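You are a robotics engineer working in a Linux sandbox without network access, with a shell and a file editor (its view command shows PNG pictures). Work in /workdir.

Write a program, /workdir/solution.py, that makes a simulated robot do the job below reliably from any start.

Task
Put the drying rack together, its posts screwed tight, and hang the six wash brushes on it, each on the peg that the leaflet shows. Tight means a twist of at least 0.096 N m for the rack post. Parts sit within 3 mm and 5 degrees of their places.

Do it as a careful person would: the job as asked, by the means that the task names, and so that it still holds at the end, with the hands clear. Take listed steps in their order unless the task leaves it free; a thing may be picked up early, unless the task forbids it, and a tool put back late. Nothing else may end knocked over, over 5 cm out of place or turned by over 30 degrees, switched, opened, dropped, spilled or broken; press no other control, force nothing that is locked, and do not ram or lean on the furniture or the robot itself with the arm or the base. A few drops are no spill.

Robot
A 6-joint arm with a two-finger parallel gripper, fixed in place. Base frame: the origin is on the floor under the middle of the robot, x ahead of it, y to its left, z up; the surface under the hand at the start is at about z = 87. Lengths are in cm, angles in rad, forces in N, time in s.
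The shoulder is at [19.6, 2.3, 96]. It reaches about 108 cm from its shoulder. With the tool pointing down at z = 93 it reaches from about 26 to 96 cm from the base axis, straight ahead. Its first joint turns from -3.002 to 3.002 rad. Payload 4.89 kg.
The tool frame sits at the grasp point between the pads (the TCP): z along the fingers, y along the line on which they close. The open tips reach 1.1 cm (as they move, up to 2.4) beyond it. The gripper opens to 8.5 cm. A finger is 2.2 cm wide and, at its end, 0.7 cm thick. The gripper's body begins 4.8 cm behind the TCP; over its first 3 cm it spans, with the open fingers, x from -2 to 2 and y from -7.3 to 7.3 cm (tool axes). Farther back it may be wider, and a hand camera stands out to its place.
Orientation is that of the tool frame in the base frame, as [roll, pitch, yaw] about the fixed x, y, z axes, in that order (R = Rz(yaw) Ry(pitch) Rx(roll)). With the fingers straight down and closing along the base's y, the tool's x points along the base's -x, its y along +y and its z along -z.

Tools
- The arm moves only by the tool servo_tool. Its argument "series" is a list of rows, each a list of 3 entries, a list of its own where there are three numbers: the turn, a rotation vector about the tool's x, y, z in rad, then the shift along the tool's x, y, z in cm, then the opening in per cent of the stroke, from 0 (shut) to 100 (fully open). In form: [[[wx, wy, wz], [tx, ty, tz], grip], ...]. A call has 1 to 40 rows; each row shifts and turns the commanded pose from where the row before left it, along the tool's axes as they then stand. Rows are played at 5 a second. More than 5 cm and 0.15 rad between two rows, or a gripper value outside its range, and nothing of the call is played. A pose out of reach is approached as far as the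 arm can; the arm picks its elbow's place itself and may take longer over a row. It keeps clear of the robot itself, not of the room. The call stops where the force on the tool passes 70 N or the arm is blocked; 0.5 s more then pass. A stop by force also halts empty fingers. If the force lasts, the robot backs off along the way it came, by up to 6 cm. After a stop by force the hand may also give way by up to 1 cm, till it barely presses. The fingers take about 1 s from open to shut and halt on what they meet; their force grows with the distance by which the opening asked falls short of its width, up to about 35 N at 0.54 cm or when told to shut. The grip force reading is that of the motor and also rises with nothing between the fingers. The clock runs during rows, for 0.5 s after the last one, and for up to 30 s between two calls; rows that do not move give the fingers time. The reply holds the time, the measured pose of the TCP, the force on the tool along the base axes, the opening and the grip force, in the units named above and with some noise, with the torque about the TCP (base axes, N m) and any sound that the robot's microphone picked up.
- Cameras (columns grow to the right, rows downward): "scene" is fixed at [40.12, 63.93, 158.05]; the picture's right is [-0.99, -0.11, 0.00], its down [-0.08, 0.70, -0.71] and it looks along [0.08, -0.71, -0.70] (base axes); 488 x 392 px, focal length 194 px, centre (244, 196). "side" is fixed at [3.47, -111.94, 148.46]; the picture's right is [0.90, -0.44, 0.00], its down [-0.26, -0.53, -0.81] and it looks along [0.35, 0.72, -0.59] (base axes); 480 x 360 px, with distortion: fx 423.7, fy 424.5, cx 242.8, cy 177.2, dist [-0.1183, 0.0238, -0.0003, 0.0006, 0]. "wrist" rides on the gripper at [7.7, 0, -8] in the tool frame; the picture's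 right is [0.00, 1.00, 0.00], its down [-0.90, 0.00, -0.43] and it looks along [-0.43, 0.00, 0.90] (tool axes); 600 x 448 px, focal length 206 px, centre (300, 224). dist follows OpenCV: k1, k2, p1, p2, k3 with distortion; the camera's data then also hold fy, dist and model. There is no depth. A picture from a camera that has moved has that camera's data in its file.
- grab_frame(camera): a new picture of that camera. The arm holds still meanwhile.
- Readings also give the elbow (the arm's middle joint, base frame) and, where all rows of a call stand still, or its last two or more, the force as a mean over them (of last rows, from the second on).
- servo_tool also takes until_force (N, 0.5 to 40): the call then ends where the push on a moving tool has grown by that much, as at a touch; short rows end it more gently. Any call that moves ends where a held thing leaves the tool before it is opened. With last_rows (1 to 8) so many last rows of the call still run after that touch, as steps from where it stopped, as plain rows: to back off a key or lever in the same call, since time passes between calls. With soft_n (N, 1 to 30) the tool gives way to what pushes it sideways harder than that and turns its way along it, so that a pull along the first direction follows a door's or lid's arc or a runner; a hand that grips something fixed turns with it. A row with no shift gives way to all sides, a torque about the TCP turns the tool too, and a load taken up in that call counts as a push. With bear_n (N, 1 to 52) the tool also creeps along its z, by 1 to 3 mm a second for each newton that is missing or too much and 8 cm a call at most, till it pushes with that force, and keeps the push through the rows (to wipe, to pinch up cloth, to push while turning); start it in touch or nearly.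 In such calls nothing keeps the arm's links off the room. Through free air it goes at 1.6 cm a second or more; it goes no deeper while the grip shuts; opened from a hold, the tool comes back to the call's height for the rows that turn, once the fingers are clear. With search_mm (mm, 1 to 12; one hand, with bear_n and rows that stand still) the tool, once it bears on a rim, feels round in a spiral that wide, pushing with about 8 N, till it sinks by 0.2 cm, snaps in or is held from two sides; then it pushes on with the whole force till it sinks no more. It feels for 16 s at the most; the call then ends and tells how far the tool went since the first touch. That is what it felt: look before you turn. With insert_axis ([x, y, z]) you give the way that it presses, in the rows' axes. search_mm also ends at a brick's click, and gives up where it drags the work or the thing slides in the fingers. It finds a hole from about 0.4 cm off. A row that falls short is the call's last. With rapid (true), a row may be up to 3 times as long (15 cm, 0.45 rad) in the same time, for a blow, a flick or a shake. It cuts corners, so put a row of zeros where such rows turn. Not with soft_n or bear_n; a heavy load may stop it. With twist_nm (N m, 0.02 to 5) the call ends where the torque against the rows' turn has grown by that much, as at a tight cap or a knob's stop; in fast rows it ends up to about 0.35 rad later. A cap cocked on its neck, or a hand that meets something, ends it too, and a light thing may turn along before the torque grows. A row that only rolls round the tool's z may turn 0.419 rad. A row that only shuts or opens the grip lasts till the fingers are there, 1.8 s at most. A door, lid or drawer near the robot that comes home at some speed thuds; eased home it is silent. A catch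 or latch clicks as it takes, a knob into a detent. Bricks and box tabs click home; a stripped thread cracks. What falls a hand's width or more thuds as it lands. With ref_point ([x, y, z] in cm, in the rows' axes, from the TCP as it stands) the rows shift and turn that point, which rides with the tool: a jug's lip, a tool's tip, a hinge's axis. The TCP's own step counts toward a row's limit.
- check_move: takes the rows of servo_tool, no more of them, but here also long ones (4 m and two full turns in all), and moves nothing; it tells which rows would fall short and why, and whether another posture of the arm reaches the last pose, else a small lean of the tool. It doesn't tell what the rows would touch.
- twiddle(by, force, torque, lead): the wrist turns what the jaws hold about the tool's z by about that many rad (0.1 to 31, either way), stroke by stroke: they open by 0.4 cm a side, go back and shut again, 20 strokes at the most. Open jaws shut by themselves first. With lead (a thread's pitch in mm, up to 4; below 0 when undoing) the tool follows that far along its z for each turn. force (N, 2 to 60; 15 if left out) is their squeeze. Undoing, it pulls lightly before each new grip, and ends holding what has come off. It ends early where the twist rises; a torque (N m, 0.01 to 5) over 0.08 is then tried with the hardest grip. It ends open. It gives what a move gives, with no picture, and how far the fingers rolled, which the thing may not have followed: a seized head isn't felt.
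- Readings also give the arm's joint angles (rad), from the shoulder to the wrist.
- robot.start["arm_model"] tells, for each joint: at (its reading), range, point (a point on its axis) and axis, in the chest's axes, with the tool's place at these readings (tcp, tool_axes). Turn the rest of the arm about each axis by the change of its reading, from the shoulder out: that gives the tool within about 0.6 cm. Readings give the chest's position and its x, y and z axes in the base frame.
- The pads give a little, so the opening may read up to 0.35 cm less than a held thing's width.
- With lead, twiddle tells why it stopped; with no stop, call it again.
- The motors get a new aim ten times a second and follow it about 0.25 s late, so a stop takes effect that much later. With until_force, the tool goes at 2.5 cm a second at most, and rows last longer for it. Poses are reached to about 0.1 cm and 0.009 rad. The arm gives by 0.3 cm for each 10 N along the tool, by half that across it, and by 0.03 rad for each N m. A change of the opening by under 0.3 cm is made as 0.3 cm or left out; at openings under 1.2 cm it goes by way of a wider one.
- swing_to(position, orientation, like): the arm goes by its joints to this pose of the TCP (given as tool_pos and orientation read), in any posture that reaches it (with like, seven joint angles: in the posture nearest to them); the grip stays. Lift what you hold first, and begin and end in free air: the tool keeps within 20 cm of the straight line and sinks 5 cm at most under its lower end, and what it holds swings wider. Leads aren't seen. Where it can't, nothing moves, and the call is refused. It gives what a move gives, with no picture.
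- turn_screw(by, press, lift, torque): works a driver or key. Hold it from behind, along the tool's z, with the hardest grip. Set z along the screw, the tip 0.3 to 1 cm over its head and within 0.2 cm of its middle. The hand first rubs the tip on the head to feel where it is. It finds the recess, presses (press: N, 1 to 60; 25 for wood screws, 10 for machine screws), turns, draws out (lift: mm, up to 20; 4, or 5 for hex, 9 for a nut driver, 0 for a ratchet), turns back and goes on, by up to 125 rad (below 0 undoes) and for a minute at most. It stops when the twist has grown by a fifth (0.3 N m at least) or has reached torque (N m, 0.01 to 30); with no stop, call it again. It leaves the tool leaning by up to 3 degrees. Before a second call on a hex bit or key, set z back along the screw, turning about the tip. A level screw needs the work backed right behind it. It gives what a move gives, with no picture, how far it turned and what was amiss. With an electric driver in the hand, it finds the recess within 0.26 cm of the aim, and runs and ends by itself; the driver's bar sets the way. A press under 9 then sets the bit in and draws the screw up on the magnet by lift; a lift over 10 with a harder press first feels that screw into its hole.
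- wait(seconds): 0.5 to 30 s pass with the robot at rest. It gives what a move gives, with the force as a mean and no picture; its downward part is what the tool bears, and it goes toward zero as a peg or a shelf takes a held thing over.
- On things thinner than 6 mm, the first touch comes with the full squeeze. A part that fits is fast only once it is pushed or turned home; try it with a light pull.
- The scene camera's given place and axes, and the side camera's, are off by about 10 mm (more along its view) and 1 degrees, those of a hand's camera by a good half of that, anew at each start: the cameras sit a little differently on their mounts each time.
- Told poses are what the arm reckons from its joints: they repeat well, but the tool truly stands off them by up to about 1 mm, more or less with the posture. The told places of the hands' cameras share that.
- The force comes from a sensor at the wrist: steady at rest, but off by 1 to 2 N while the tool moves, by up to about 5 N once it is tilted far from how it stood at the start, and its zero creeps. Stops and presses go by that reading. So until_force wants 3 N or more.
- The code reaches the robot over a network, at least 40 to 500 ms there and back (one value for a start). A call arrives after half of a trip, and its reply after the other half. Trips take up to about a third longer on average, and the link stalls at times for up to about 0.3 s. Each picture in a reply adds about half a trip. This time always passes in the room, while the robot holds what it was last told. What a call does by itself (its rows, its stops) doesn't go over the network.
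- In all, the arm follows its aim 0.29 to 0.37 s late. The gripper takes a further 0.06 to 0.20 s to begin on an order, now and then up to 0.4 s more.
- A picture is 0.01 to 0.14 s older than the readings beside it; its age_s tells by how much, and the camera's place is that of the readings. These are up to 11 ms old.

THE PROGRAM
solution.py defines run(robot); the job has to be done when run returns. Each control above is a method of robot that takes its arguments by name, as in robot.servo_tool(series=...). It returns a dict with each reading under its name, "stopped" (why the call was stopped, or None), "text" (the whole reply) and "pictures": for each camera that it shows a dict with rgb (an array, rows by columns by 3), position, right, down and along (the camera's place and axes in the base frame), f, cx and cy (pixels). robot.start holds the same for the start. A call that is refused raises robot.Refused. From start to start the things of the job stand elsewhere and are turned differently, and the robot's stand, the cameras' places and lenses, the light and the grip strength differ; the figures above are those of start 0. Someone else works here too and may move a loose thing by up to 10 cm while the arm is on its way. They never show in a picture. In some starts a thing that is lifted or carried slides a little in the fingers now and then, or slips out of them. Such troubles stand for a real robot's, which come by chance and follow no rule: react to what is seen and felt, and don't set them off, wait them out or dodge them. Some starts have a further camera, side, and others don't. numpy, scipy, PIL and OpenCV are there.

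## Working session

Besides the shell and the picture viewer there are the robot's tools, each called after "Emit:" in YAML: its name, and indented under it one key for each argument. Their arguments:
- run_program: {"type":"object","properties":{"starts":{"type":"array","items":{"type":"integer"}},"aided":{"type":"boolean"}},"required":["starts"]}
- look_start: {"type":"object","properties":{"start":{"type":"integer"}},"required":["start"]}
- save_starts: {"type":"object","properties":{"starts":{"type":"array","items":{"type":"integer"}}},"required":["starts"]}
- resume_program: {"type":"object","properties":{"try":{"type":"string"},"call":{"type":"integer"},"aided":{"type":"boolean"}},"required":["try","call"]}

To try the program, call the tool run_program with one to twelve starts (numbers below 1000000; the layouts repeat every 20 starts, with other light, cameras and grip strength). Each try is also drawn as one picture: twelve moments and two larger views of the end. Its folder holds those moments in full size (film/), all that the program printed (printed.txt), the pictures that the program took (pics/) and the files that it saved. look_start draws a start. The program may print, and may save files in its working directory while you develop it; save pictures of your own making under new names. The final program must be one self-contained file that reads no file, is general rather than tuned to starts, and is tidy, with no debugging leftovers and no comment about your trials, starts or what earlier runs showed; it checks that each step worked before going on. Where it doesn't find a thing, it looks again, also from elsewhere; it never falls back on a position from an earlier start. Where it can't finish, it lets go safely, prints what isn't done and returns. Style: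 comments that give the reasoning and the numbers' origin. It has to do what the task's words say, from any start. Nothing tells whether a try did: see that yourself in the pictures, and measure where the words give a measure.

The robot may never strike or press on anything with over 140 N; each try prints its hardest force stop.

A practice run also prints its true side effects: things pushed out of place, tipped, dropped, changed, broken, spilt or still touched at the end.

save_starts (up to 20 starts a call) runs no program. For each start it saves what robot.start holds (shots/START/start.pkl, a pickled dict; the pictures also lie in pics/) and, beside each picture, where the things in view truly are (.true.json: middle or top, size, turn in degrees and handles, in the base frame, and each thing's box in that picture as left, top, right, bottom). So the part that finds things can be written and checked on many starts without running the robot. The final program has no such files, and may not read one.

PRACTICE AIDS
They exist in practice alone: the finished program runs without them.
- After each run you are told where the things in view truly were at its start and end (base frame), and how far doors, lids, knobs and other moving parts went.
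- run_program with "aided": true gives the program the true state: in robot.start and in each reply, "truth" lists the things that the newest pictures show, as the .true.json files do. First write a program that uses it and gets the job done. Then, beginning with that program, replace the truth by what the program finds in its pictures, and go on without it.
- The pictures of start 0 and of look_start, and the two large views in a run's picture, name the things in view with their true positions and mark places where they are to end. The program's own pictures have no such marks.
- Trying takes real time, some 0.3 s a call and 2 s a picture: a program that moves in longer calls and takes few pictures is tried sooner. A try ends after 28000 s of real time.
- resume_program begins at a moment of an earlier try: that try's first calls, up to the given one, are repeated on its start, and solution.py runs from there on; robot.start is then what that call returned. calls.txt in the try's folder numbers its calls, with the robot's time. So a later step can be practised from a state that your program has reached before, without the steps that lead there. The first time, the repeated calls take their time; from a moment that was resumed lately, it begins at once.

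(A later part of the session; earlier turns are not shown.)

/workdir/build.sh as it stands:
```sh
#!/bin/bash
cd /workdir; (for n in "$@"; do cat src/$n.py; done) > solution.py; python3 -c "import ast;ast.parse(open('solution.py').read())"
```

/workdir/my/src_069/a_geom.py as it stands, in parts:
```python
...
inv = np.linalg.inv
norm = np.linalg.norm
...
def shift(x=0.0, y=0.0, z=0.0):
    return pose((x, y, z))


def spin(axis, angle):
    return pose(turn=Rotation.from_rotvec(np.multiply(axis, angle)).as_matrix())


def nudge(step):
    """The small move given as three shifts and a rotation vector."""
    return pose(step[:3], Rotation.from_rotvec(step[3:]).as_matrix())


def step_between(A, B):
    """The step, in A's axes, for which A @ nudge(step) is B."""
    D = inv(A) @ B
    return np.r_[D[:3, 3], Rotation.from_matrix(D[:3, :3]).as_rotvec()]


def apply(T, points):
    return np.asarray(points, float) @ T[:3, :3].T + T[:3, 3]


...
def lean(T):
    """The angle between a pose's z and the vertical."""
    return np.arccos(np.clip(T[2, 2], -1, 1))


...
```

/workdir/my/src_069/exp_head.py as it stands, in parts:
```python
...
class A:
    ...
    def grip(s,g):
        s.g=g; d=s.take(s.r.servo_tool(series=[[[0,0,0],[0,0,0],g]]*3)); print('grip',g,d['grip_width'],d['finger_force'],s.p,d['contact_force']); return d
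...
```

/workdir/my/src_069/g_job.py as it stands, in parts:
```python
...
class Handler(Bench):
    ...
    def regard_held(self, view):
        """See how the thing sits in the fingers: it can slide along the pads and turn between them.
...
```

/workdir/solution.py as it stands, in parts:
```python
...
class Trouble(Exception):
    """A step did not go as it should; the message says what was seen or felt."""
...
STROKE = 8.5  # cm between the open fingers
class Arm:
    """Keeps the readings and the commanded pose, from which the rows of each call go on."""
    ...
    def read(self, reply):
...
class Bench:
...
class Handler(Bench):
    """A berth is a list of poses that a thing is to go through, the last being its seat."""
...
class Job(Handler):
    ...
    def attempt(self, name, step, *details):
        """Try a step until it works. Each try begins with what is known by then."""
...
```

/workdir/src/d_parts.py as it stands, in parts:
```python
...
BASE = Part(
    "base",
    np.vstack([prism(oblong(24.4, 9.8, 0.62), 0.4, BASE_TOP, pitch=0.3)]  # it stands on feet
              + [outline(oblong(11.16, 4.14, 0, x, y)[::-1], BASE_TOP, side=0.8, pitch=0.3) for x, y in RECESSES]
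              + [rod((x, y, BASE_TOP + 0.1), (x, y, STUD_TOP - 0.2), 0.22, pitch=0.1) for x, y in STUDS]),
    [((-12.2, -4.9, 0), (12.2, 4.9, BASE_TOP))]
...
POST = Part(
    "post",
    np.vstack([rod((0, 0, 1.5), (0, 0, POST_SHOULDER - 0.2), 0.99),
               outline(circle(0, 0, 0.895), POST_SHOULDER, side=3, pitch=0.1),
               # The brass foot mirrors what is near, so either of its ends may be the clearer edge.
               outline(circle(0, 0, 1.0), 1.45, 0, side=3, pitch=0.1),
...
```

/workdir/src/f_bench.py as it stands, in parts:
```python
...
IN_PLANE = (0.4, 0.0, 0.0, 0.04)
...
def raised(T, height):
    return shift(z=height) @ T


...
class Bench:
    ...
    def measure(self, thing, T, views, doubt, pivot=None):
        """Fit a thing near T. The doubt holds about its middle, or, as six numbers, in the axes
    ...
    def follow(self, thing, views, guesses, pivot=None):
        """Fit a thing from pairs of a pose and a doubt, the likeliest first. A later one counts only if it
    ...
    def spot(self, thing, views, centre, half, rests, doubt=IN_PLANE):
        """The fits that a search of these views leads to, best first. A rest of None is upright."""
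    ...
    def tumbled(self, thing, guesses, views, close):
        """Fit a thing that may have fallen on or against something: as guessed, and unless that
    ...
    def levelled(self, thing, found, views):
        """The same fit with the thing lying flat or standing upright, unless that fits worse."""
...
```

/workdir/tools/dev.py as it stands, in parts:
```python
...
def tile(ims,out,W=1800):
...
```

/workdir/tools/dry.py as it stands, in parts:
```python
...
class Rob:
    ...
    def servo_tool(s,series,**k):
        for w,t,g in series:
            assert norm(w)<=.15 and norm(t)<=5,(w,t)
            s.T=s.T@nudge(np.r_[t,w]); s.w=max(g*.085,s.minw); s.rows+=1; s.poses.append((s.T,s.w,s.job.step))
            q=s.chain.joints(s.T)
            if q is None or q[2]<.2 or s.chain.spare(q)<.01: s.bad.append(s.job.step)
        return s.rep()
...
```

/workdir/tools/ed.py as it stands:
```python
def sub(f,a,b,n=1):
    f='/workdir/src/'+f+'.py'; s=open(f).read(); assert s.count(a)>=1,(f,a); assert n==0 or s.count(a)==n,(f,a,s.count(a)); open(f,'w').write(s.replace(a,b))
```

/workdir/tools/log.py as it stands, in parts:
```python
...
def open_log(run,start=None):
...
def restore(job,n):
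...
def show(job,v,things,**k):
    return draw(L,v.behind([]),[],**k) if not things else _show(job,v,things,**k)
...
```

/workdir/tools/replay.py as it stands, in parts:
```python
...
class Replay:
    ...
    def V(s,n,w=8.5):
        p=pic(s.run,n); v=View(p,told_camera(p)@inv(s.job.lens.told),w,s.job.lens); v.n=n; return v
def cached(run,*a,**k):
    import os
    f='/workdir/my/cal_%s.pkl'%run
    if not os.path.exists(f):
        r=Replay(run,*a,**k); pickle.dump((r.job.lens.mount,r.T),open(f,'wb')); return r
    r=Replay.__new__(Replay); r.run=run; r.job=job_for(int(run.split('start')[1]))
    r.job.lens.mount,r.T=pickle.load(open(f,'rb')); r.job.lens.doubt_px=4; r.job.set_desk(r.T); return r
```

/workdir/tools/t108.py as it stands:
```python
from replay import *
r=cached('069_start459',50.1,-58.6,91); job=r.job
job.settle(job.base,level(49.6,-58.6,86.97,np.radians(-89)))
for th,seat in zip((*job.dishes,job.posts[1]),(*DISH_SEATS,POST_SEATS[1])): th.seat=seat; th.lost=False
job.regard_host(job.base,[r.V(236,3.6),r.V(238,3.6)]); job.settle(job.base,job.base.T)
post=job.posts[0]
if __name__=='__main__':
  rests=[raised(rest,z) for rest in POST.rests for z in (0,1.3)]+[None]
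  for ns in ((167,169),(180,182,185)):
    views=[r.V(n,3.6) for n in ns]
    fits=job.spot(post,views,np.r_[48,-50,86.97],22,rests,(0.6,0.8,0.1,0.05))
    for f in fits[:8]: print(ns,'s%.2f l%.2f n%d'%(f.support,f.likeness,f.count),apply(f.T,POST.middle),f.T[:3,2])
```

```bash
cd /workdir/tools && cat > e2.py <<'EOF'
from ed import sub
sub('g_job','''        T = view.hand @ inv(self.hold)
        guesses = [(T, (0.15''','''        T, pads = view.hand @ inv(self.hold), self.hold @ shift(z=1.5)
        guesses = [(T, (0.15''')
sub('g_job','''        found = self.follow(self.held, [view], guesses, self.hold @ shift(z=1.5))
        if found.score < 0.4:''','''        found = self.follow(self.held, [view], guesses, pads)
        if not found.good:  # its heavy end may have swung down
            guesses += [(raised(T @ pads @ spin(Y, angle) @ inv(pads), -drop), (0.4, 0.2, 0.4, 0.04, 0.08, 0.04))
                        for angle in (0.15, -0.15, 0.3, -0.3, 0.45, -0.45) for drop in (0.0, 0.5)]
            found = self.follow(self.held, [view], guesses, pads)
        if found.score < 0.4:''')
EOF
python e2.py; cat > t116.py <<'EOF'
from replay import *
import time
r=cached('069_start456',58.7,-69.8,98); job=r.job
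base=job.base
v=r.V(43,2.5); f=job.measure(base,base.T,[v],IN_PLANE); base.T=f.T
v=r.V(49,0.44); grip=min(BASE.grips,key=lambda g:norm(step_between(f.T@g.T,v.hand)[3:])); job.held=base; job.grip=grip; job.hold=grip.T; job.arm.width=0.44
job.set_down=lambda: print('set down')
for n in (49,52,54,57,59,62,65):
    v=r.V(n,0.44); t=time.time()
    try: job.regard_held(v)
    except Trouble as e: print(e)
    print(n,step_between(v.hand@shift(z=1.5),base.T@grip.T@shift(z=1.5)),'lean %.2f'%lean(base.T),round(time.time()-t,1))
EOF
python t116.py; ls -d ../runs/*441*; grep -n -i "made out" ../runs/*/printed.txt | grep -v "raise\|^../runs/0[012]" | head -20
```

```text
49 [-0.066  0.106  0.234  0.    -0.023 -0.002] lean 0.02 0.9
52 [-0.042  0.117  0.288  0.    -0.075 -0.001] lean 0.05 0.8
54 [-0.032  0.139  0.313  0.002 -0.097 -0.   ] lean 0.02 0.7
57 [-0.025  0.104  0.362 -0.    -0.144 -0.003] lean 0.04 0.6
59 [ 0.026  0.126  0.733  0.061 -0.464 -0.003] lean 0.32 1.9
62 [ 0.019  0.131  0.734  0.061 -0.461 -0.004] lean 0.32 0.7
65 [ 0.032  0.107  0.721  0.068 -0.437 -0.003] lean 0.30 0.6
../runs/067_start441
../runs/068_start441
../runs/068_start441/printed.txt:687:blue brush: the blue brush can't be made out in the fingers
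../runs/068_start441/printed.txt:972:#217 blue brush: the blue brush can't be made out in the fingers
```

```bash
cd /workdir/tools && sed -n 660,692p ../runs/068_start441/printed.txt | cut -c1-170; cat ../src/x_dev.py; cat mkresume.py; cat ../dev.sh tidy.sh
```

```text
      fit blue brush v[62] s0.29 l0.30 n122 step [ 0.086  0.039  0.226 -0.001 -0.011  0.004] mid [ 39.284 -56.774 100.24 ]
      fit blue brush v[62] s0.26 l0.30 n124 step [ 0.207  0.03  -0.148  0.001  0.013  0.003] mid [ 39.509 -56.772  99.87 ]
      fit blue brush v[62] s0.29 l0.26 n95 step [ 0.045  0.083  0.245  0.003 -0.01   0.01 ] mid [ 39.259 -56.767  99.199]
      fit blue brush v[62] s0.28 l0.26 n91 step [ 0.089  0.001 -0.012 -0.    -0.006  0.   ] mid [ 39.491 -56.781  98.751]
      fit blue brush v[62] s0.41 l0.23 n72 step [ 0.05  -0.052  0.178 -0.003 -0.001 -0.007] mid [ 39.273 -56.796  98.203]
      fit blue brush v[62] s0.31 l0.23 n68 step [ 0.021 -0.016  0.04  -0.002 -0.004 -0.002] mid [ 39.429 -56.788  97.681]
      fit blue brush v[62] s0.33 l0.41 n141 step [ 0.413 -0.021 -0.7   -0.001  0.047 -0.006] mid [ 39.847 -56.759 100.795]
      fit blue brush v[62] s0.42 l0.38 n146 step [ 0.155 -0.001 -0.769 -0.    -0.102  0.006] mid [ 40.825 -56.791 100.601]
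      fit blue brush v[62] s0.41 l0.38 n146 step [ 0.316 -0.021 -0.616  0.004 -0.108  0.   ] mid [ 40.701 -56.778 100.76 ]
      fit base v[62] s0.70 l0.93 n717 step [ 0.059 -0.282  0.092 -0.001  0.002  0.003] mid [ 43.324 -54.805  88.65 ]
      fit rail v[62] s0.66 l0.77 n526 step [ 0.003 -0.026  0.006  0.002  0.    -0.002] mid [ 44.141 -54.832 106.627]
    #212 servo t649 2  [37.63, -56.69, 102.78] F [1.9, 2.7, -2.9] w 1.35  
    #213 view 63
      fit blue brush v[63] s0.35 l0.40 n146 step [-0.016 -0.047 -0.01  -0.001  0.001 -0.004] mid [ 40.539 -56.705 100.367]
      fit blue brush v[63] s0.36 l0.40 n147 step [-0.02  -0.04  -0.203 -0.003  0.01  -0.004] mid [ 40.678 -56.695 100.169]
      fit blue brush v[63] s0.30 l0.41 n138 step [ 0.304  0.029 -0.03   0.002 -0.009  0.008] mid [ 40.609 -56.696  99.99 ]
      fit blue brush v[63] s0.28 l0.31 n127 step [ 0.023 -0.077  0.114 -0.002  0.002 -0.008] mid [ 40.407 -56.71   99.2  ]
      fit blue brush v[63] s0.33 l0.34 n128 step [ 0.098  0.001 -0.372  0.001  0.001  0.004] mid [ 40.899 -56.698  98.795]
      fit blue brush v[63] s0.38 l0.29 n107 step [-0.084 -0.053  0.115 -0.003 -0.022 -0.006] mid [ 40.56  -56.694  98.101]
      fit blue brush v[63] s0.38 l0.29 n107 step [ 0.124  0.07  -0.098  0.002 -0.013  0.007] mid [ 40.708 -56.651  97.815]
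      fit blue brush v[63] s0.37 l0.39 n149 step [ 0.056 -0.016 -0.353 -0.     0.031 -0.003] mid [ 40.701 -56.676 100.448]
      fit blue brush v[63] s0.52 l0.24 n86 step [-0.2   -0.005  1.845  0.002 -0.144 -0.001] mid [ 39.561 -56.695 100.206]
      fit blue brush v[63] s0.58 l0.28 n88 step [-0.331  0.013  1.76  -0.001 -0.11   0.001] mid [ 39.452 -56.69  100.045]
    #214 servo t657 27  [30.41, -52.4, 93.19] F [-0.1, 1.8, 1.1] w 1.35  
    #215 servo t660 16 {'until_force': 4.0} [30.43, -52.36, 89.89] F [-0.1, 1.3, 0.7] w 1.35 stopped in row 14: the force on the tool changed by as much as was ask 
    #216 servo t662 2  [30.43, -52.37, 89.91] F [-0.2, 1.7, 0.6] w 2.75  
    #217 servo t664 7  [30.39, -50.21, 94.39] F [-0.5, 1.4, -0.3] w 2.75  
blue brush: the blue brush can't be made out in the fingers
    #218 servo t668 12  [29.52, -54.5, 112.02] F [0.6, 1.2, -0.4] w 2.75  
    #219 view 64
    #220 servo t672 15  [31.02, -53.88, 111.99] F [-0.6, 0.6, 0.3] w 2.75  
    #221 view 65
      fit blue brush v[64, 65] s0.75 l0.79 n379 step [-0.137 -0.083  0.225  0.05   0.006 -0.005] mid [ 30.568 -55.021  87.361]


import pickle, time as _time
np.set_printoptions(precision=3, suppress=True, linewidth=220)
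LOG = []; NOTES = []
def _dev():
    global run
    calls = [0]
    class Spy:
        def __init__(self, robot):
            self._r = robot; self.start = robot.start; self.Refused = robot.Refused
        def __getattr__(self, name):
            f = getattr(self._r, name)
            def g(**k):
                r = f(**k); calls[0] += 1
                if r.get('truth') is not None: Spy.truth = r['truth']
                if name == 'grab_frame': Spy.raw = np.asarray(r['pictures']['wrist']['rgb']).astype(np.uint8)
                if name != 'grab_frame':
                    odd = [(a, str(b)[:120]) for a, b in r.items() if not a.startswith('stopped') and a not in ('text','pictures','truth','time','tool_pos','orientation','contact_force','ft_torque','grip_width','finger_force','joint angles','elbow','chest position','chest axes',"joints allow a turn about the tool's z of") and 'mean' not in a]
                    print('    #%d %s t%.0f' % (calls[0], name[:5], r['time']), len(k.get('series', [])), {a: b for a, b in k.items() if a not in ('series', 'insert_axis')} or '', r['tool_pos'], 'F', r['contact_force'], 'w', r['grip_width'], (r.get('stopped') or '')[:70], odd or '')
                return r
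            return g
    Spy.truth = None
    snap, measure, attempt, offset = Bench.snap, Bench.measure, Job.attempt, Job.offset
    def snap2(self):
        v = snap(self); v.n = len(LOG); v.truth = Spy.truth
        LOG.append(dict(call=calls[0], jpg=cv2.imencode('.png', Spy.raw)[1], f=v.f, centre=v.centre, hand=v.hand, width=v.width, truth=Spy.truth, mount=self.lens.mount, told=self.lens.told,
                        state=[(t.T, t.lost, t.seat) for t in self.things], desk=self.desk, fixtures=list(self.fixtures), held=self.things.index(self.held) if self.held else None, hold=self.hold,
                        grip=vars(self.grip) if self.grip else None, doubt_px=self.lens.doubt_px))
        print('    #%d view %d' % (calls[0], v.n))
        return v
    def measure2(self, thing, T, views, doubt, pivot=None):
        f = measure(self, thing, T, views, doubt, pivot)
        if not quiet[0]:
            print('      fit %s v%s s%.2f l%.2f n%d' % (thing.part.name, [v.n for v in views], f.support, f.likeness, f.count), 'step', step_between(T, f.T), 'mid', apply(f.T, thing.part.middle))
        return f
    quiet = [0]
    def hush(name):
        old = getattr(Bench, name)
        def new(self, *a, **k):
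            quiet[0] += 1; t0 = _time.process_time()
            try: r = old(self, *a, **k)
            finally: quiet[0] -= 1
            rs = r if isinstance(r, list) else [r]
            print('      %s %s cpu %.1f' % (name, a[0].part.name if name == 'spot' else '', _time.process_time() - t0), *['[%s s%.2f l%.2f n%d]' % (f.T[:3, 3].round(1), f.support, f.likeness, f.count) for f in rs[:3] if f.T is not None])
            return r
        setattr(Bench, name, new)
    hush('spot'); hush('sight_base')
    def attempt2(self, name, *step):
        print('==', name, '#%d' % calls[0], 'cpu %.0f' % _time.process_time())
        def spy(*a):
            try: step[0](*a)
            except Trouble as t: NOTES.append('#%d %s: %s' % (calls[0], name, t)); raise
        r = attempt(self, name, spy, *step[1:])
        if name.startswith('find') and self.lens: print('   mount', step_between(self.lens.told, self.lens.mount), 'desk', self.desk[:3, 3], np.degrees(heading(self.desk)))
        return r
    def offset2(self, host, seat):
        o = offset(self, host, seat); print('      offset', o); return o
    Bench.snap, Bench.measure, Job.attempt, Job.offset = snap2, measure2, attempt2, offset2
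    plain = run
    def run(robot):
        try: plain(Spy(robot))
        finally:
            pickle.dump(LOG, open('log.pkl', 'wb')); print(' ' * 1900); print('\n'.join(NOTES)); print('cpu %.0f' % _time.process_time())
_dev()
"""mkresume.py RUN CALL body.py : writes src/z_res.py, which restores the job's state as of that call"""
import sys,glob,pickle,base64
run=glob.glob('/workdir/runs/%s*'%sys.argv[1])[0]; call=int(sys.argv[2])
G=pickle.load(open(run+'/log.pkl','rb'))
after=[g for g in G if g['call']>call]; g=after[0] if after else G[-1]
first=[h for h in G if all(s[0] is not None for s in h['state'])][0]
keep={k:g[k] for k in ('told','mount','doubt_px','desk','fixtures','state')}; keep['first']=first['state']
keep={k:pickle.loads(pickle.dumps(v)) for k,v in keep.items()}
def plain(v):
    import numpy as np
    if isinstance(v,np.ndarray): return {'a':v.round(6).tolist()}
    if isinstance(v,(list,tuple)): return [plain(x) for x in v]
    if isinstance(v,np.bool_): return bool(v)
    return v
open('/workdir/src/z_res.py','w').write('''

def _un(v):
    return np.array(v['a']) if isinstance(v, dict) else [_un(x) for x in v] if isinstance(v, list) else v
_S = {k: _un(v) for k, v in %r.items()}
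def _restore(job):
    job.lens = Lens(_S['told']); job.lens.mount = _S['mount']; job.lens.doubt_px = _S['doubt_px']
    job.desk = _S['desk']; job.fixtures = [tuple(b) for b in _S['fixtures']]
    for t, (T, lost, seat) in zip(job.things, _S['first']):
        if t in job.brushes: job.settle(t, T)
        t.T = T
    for twins in (job.dishes, job.posts): twins.sort(key=lambda t: t.middle @ job.desk[:3, 0])
    for t, (T, lost, seat) in zip(job.things, _S['state']):
        t.T, t.lost, t.seat = T, lost, seat; t.tight = t in job.posts and seat is not None
'''%{k:plain(v) for k,v in keep.items()})
#!/bin/bash
cd /workdir; ./build.sh a_geom b_arm c_vision c_search d_parts e_room f_bench g_job x_dev "$@"
#!/bin/bash
cd /workdir && ./build.sh a_geom b_arm c_vision c_search d_parts e_room f_bench g_job && awk 'length>120{print FILENAME": "FNR}' solution.py; python3 - <<'P'
import ast,re,collections
s=open('/workdir/solution.py').read()
t=ast.parse(s)
words=collections.Counter(re.findall(r'[A-Za-z_]\w*',s))
names=set()
for n in ast.walk(t):
    if isinstance(n,(ast.FunctionDef,ast.ClassDef)): names.add(n.name)
    if isinstance(n,ast.Name) and isinstance(n.ctx,ast.Store): names.add(n.id)
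    if isinstance(n,ast.Attribute) and isinstance(n.ctx,ast.Store): names.add(n.attr)
    if isinstance(n,ast.alias): names.add(n.asname or n.name)
print('once:',[n for n in names if words[n]<2],'odd:',[l for l in s.splitlines() if re.search(r'truth|open\(|pickle|TODO|debug|start \d|layout',l)],len(s.splitlines()))
P
md5sum solution.py
```

```bash
cd /workdir/tools && grep -n "view 6[0-3]" ../runs/068_start441/printed.txt; sed -n 636,660p ../runs/068_start441/printed.txt | cut -c1-150; cat > t117.py <<'EOF'
from log import *
np.set_printoptions(precision=3,suppress=True,linewidth=200)
job=open_log('068_start441'); ims=[]
job.set_down=lambda: print('set down')
hold=None
for n in (61,62,63):
    v=restore(job,n)
    if hold is not None: job.hold=hold
    h0=job.hold
    try: job.regard_held(v)
    except Trouble as e: print(e)
    hold=job.hold
    f=job.measure(job.held,job.held.T,[v],(0.01,0.01,0.001,0.001))
    print(n,job.held.part.name,'%.2f'%f.score,f.count,step_between(v.hand@shift(z=1.5),job.held.T@job.grip.T@shift(z=1.5)))
    ims.append(show(job,v,[job.held],k=3,pad=25))
tile(ims,'/workdir/my/p441.png',W=1400)
EOF
python t117.py
```

```text
640:    #204 view 60
646:    #209 view 61
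658:    #211 view 62
672:    #213 view 63
      fit green brush v[59] s0.67 l0.81 n215 step [-0.06  -0.028  0.003 -0.032  0.02  -0.017] mid [ 42.933 -52.889  99.962]
      fit green brush v[59] s0.68 l0.81 n217 step [-0.112 -0.03  -0.075 -0.04   0.024 -0.017] mid [ 42.99  -52.889  99.912]
== blue brush #202 cpu 67
    #203 servo t634 18  [31.8, -23.88, 94.96] F [-0.5, -1.0, 0.5] w 2.75  
    #204 view 60
      fit blue brush v[60] s0.67 l0.63 n235 step [-0.164 -0.153 -0.     0.     0.    -0.004] mid [ 27.611 -23.714  88.509]
    #205 servo t635 3  [31.31, -23.97, 93.99] F [-0.3, -0.4, 0.7] w 2.75  
    #206 servo t638 9 {'until_force': 6.0} [29.95, -23.86, 90.21] F [-0.8, -0.7, 0.8] w 2.75  
    #207 servo t640 2  [29.95, -23.86, 90.22] F [-0.7, -0.4, 0.8] w 1.35  
    #208 servo t641 4  [29.95, -23.84, 92.26] F [-0.8, -0.5, -0.5] w 1.35  
    #209 view 61
      fit blue brush v[61] s0.72 l0.51 n127 step [-0.06  -0.003  0.033  0.     0.004 -0.004] mid [ 27.56  -23.659  90.596]
      fit blue brush v[61] s0.74 l0.51 n128 step [-0.038 -0.003  0.254  0.001  0.002 -0.01 ] mid [ 27.583 -23.628  90.61 ]
      fit blue brush v[61] s0.41 l0.40 n136 step [ 0.124  0.03   0.262  0.002 -0.022  0.007] mid [ 27.741 -23.71   89.971]
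      fit blue brush v[61] s0.33 l0.33 n146 step [ 0.059  0.054 -0.176  0.    -0.007  0.006] mid [ 27.679 -23.673  89.123]
      fit blue brush v[61] s0.37 l0.33 n150 step [-0.274 -0.026 -0.103  0.002 -0.001 -0.001] mid [ 27.342 -23.686  88.733]
      fit blue brush v[61] s0.30 l0.35 n157 step [-0.003 -0.041  0.025 -0.001 -0.007 -0.004] mid [ 27.614 -23.704  88.324]
      fit blue brush v[61] s0.28 l0.33 n165 step [ 0.07  -0.057 -0.038 -0.003  0.009 -0.007] mid [ 27.686 -23.708  87.859]
      fit blue brush v[61] s0.74 l0.51 n128 step [-0.017 -0.004  0.075  0.006  0.001 -0.011] mid [ 27.605 -23.625  90.625]
      fit blue brush v[61] s0.74 l0.51 n127 step [-0.034 -0.005  0.059  0.006  0.002 -0.013] mid [ 27.59  -23.613  90.613]
      fit blue brush v[61] s0.74 l0.51 n127 step [-0.045 -0.003  0.048  0.005  0.003 -0.013] mid [ 27.578 -23.611  90.606]
    #210 servo t647 19  [37.69, -56.81, 102.69] F [1.8, 3.1, -3.3] w 1.35  
    #211 view 62
      fit blue brush v[62] s0.23 l0.34 n125 step [-0.062 -0.006  0.035  0.001 -0.005 -0.   ] mid [ 39.447 -56.787 100.298]
      fit blue brush v[62] s0.29 l0.30 n122 step [ 0.086  0.039  0.226 -0.001 -0.011  0.004] mid [ 39.284 -56.774 100.24 ]
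61 blue brush 0.72 127 [-0.083  0.02  -0.067 -0.    -0.009  0.001]
62 blue brush 0.42 146 [ 0.453  0.047  1.016 -0.003  0.094 -0.005]
set down
the blue brush can't be made out in the fingers
63 blue brush 0.33 146 [ 0.453  0.047  1.016 -0.003  0.094 -0.005]
```

```bash
cd /workdir/tools && cat > t118.py <<'EOF'
from log import *
np.set_printoptions(precision=3,suppress=True,linewidth=200)
job=open_log('068_start441'); ims=[]
for n in (62,63):
    v=restore(job,n); P=job.grip.T@shift(z=1.5); best=[]
    for a in np.arange(-0.6,0.61,0.15):
      for dz in (0,0.7,1.4):
        for dx in (-1,0,1,2):
          T=v.hand@shift(z=1.5)@nudge(np.array([dx,0.0,dz,0,a,0]))@inv(P)
          best.append(job.measure(job.held,T,[v],(0.5,0.1,0.4,0.02,0.08,0.02),P))
    best.sort(key=lambda q:-q.score)
    for q in best[:5]: print(n,'%.2f'%q.score,q.count,'hits %.0f'%q.hits,'l %.2f'%q.likeness,step_between(v.hand@shift(z=1.5),q.T@P))
    ims.append(show(job,v,[(job.held,best[0].T)],k=3,pad=40))
tile(ims,'/workdir/my/p441.png',W=1400)
EOF
python t118.py
```

```text
62 0.62 87 hits 59 l 0.35 [-0.456  0.013 -0.056 -0.002  0.189  0.002]
62 0.53 91 hits 53 l 0.25 [-0.338  0.019  0.559  0.003  0.285  0.003]
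62 0.51 90 hits 51 l 0.25 [-0.344  0.016  0.563  0.003  0.285  0.002]
62 0.49 93 hits 51 l 0.32 [-0.836 -0.024  0.761  0.003  0.198 -0.005]
62 0.49 90 hits 53 l 0.31 [-0.102 -0.03  -0.216  0.006  0.242 -0.009]
63 0.57 91 hits 58 l 0.24 [-0.402  0.011  0.522  0.002  0.265  0.002]
63 0.56 91 hits 57 l 0.24 [-0.445  0.015  0.592  0.003  0.263  0.002]
63 0.56 63 hits 36 l 0.23 [-0.812  0.032  0.113  0.     0.271  0.006]
63 0.56 91 hits 57 l 0.24 [-0.474  0.017  0.637  0.003  0.262  0.002]
63 0.54 92 hits 56 l 0.25 [-0.603  0.041  0.828  0.005  0.256  0.006]
```

View /workdir/my/p441.png

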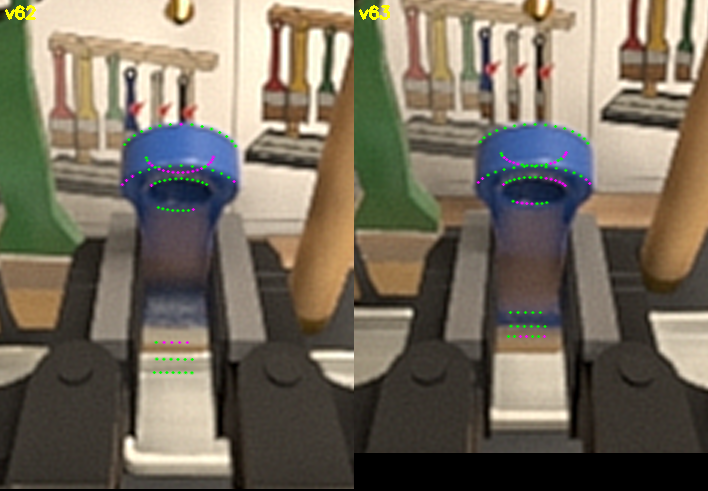

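```bash
cd /workdir/tools && cat > t119.py <<'EOF'
from t108 import *
import time
rests=[raised(rest,z) for rest in POST.rests for z in (0,1.3)]+[None]
for ns,cs in (((167,169),(172,174)),((180,182,185),(187,189))):
    views=[r.V(n,3.6) for n in ns]; close=[r.V(n,3.6) for n in cs]
    fits=job.spot(post,views,np.r_[48,-50,86.97],22,rests,(0.6,0.8,0.1,0.05))
    guesses=[f.T for f in fits if f.merit>0.2]
    m=apply(guesses[0],POST.middle); t=time.time()
    f=job.tumbled(post,[T for T in guesses if norm(apply(T,POST.middle)-m)<6][:3],views,close)
    print(ns,'merit %.2f'%f.merit,apply(f.T,POST.middle),f.T[:3,2],f.T[:3,0],round(time.time()-t,1))
    f=job.levelled(post,f,close); print('   levelled %.2f'%f.merit,apply(f.T,POST.middle),f.T[:3,2])
EOF
python t119.py; cd ..; grep -l "TEST DROP" src/*.py; for f in $(grep -l "TEST DROP" src/*.py); do echo == $f; cat $f; done
```

```text
(167, 169) merit 0.40 [ 28.612 -62.533  89.189] [-0.047 -0.999 -0.019] [ 0.035  0.018 -0.999] 5.1
   levelled 0.39 [ 28.643 -62.616  89.224] [-0.029 -1.    -0.   ]
(180, 182, 185) merit 0.69 [ 46.859 -51.385  90.972] [-0.205 -0.979  0.011] [-0.009 -0.009 -1.   ] 9.7
   levelled 0.69 [ 46.859 -51.385  90.972] [-0.205 -0.979  0.011]
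src/y10.py
src/y14.py
== src/y10.py
def _drops(seed, which, span):
    rng = np.random.default_rng(seed); st = dict(left=None, done=set())
    lift, play = Handler.lift, Arm.play
    def lift2(self, h):
        lift(self, h)
        if self.held in which(self) and id(self.held) not in st['done']:
            st['done'].add(id(self.held)); st['left'] = int(rng.integers(*span)); st['job'] = self
    def play2(self, poses, settle=1, **k):
        if st['left'] is not None and not k:
            if len(poses) > st['left']:
                n = st['left']; st['left'] = None; rows = []; job = st['job']
                for i, T in enumerate(poses[:n + 3]):
                    s = step_between(self.aim, T); self.aim = T
                    rows.append([s[3:].tolist(), s[:3].tolist(), self.opening if i < n else 100 * (job.grip.width + .5) / STROKE])
                for f in range(0, len(rows), 40): self.read(self.robot.servo_tool(series=rows[f:f + 40]))
                self.emptied = True
                raise Trouble('TEST DROP row %d at %s' % (n, apply(inv(job.desk) @ self.T @ inv(job.hold), job.held.part.middle).round(1)))
            st['left'] -= len(poses)
        elif k: st['left'] = None
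        return play(self, poses, settle, **k)
    Handler.lift, Arm.play = lift2, play2
    find = Bench.find
    def find2(self, thing):
        find(self, thing)
        NOTES.append('  found %s %s %s' % (thing.part.name, apply(inv(self.desk), thing.middle).round(1), Rotation.from_matrix((inv(self.desk) @ thing.T)[:3, :3]).as_euler('xyz').round(2)))
    Bench.find = find2
def _work(self):
    _restore(self)
    for _ in range(2):
        self.assemble(); self.attempt("inspect", self.inspect)
        if all(t.seat is not None for t in self.things if t not in (self.base, self.holder)): break
    print('missing', [t.part.name for t in self.things if t.seat is None])
Job.work = _work
== src/y14.py
def _multi(seeds, which, span, steps):
    """drop the same thing several times, before it is finally placed"""
    rng = np.random.default_rng(seeds[0]); st = dict(left=None, n={})
    lift, play = Handler.lift, Arm.play
    def lift2(self, h):
        lift(self, h)
        if self.held in which(self) and not self.grip.rough and st['n'].get(id(self.held), 0) < seeds[1]:
            st['n'][id(self.held)] = st['n'].get(id(self.held), 0) + 1; st['left'] = int(rng.integers(*span)); st['job'] = self
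    def play2(self, poses, settle=1, **k):
        if st['left'] is not None and not k:
            if len(poses) > st['left']:
                n = st['left']; st['left'] = None; rows = []; job = st['job']
                for i, T in enumerate(poses[:n + 3]):
                    s = step_between(self.aim, T); self.aim = T
                    rows.append([s[3:].tolist(), s[:3].tolist(), self.opening if i < n else 100 * (job.grip.width + .5) / STROKE])
                for f in range(0, len(rows), 40): self.read(self.robot.servo_tool(series=rows[f:f + 40]))
                self.emptied = True
                raise Trouble('TEST DROP row %d at %s' % (n, apply(inv(job.desk) @ self.T @ inv(job.hold), job.held.part.middle).round(1)))
            st['left'] -= len(poses)
        elif k: st['left'] = None
        return play(self, poses, settle, **k)
    Handler.lift, Arm.play = lift2, play2
    find = Bench.find
    def find2(self, thing):
        find(self, thing); D = inv(self.desk) @ thing.T
        NOTES.append('  found %s %s x%s z%s' % (thing.part.name, apply(inv(self.desk), thing.middle).round(1), D[:3, 0].round(2), D[:3, 2].round(2)))
    Bench.find = find2
    def work(self):
        _restore(self)
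        for step in steps(self):
            if not self.attempt(*step):
                self.attempt("let go", self.empty_hand); break
    Job.work = work
```

```bash
cd /workdir && cat > src/y18.py <<'EOF'
def _posts():
    st = dict(left=None, n={})
    lift_off, play = Handler.lift_off, Arm.play
    def lift2(self, h):
        lift_off(self, h)
        if 'rng' not in st: st['rng'] = np.random.default_rng(int(abs(self.robot.start['tool_pos'][0]) * 100) + int(np.asarray(self.robot.start['pictures']['wrist']['rgb']).sum() % 1000))
        if self.held in self.posts and st['n'].get(id(self.held), 0) < 1:
            st['n'][id(self.held)] = 1; st['left'] = int(st['rng'].integers(3, 14)); st['job'] = self
    def play2(self, poses, settle=1, **k):
        if st['left'] is not None and not k:
            if len(poses) > st['left']:
                n = st['left']; st['left'] = None; rows = []; job = st['job']
                for i, T in enumerate(poses[:n + 3]):
                    s = step_between(self.aim, T); self.aim = T
                    rows.append([s[3:].tolist(), s[:3].tolist(), self.opening if i < n else 100 * (job.grip.width + .5) / STROKE])
                for f in range(0, len(rows), 40): self.read(self.robot.servo_tool(series=rows[f:f + 40]))
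                self.emptied = True
                raise Trouble('TEST DROP row %d at %s' % (n, apply(inv(job.desk) @ self.T @ inv(job.hold), job.held.part.middle).round(1)))
            st['left'] -= len(poses)
        elif k: st['left'] = None
        return play(self, poses, settle, **k)
    Handler.lift_off, Arm.play = lift2, play2
    find = Bench.find
    def find2(self, thing):
        find(self, thing); D = inv(self.desk) @ thing.T
        NOTES.append('  found %s %s z%s' % (thing.part.name, apply(inv(self.desk), thing.middle).round(1), D[:3, 2].round(2)))
    Bench.find = find2
    def work(self):
        if self.attempt("find the desk", self.find_desk) and self.attempt("survey", self.survey):
            for step in [("turn the base", self.turn_base), ("left dish", self.put_dish, 0), ("right dish", self.put_dish, 1),
                 ("draw the base near", self.draw_base), ("right post", self.put_post, 1), ("left post", self.put_post, 0)]:
                if not self.attempt(*step):
                    self.attempt("let go", self.empty_hand); break
            NOTES.append('posts %s' % [(p.seat is not None, p.tight) for p in self.posts])
    Job.work = work
_posts()
EOF
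./dev.sh y18 && python -c "import ast;ast.parse(open('solution.py').read())"
```

```text
(no output)
```

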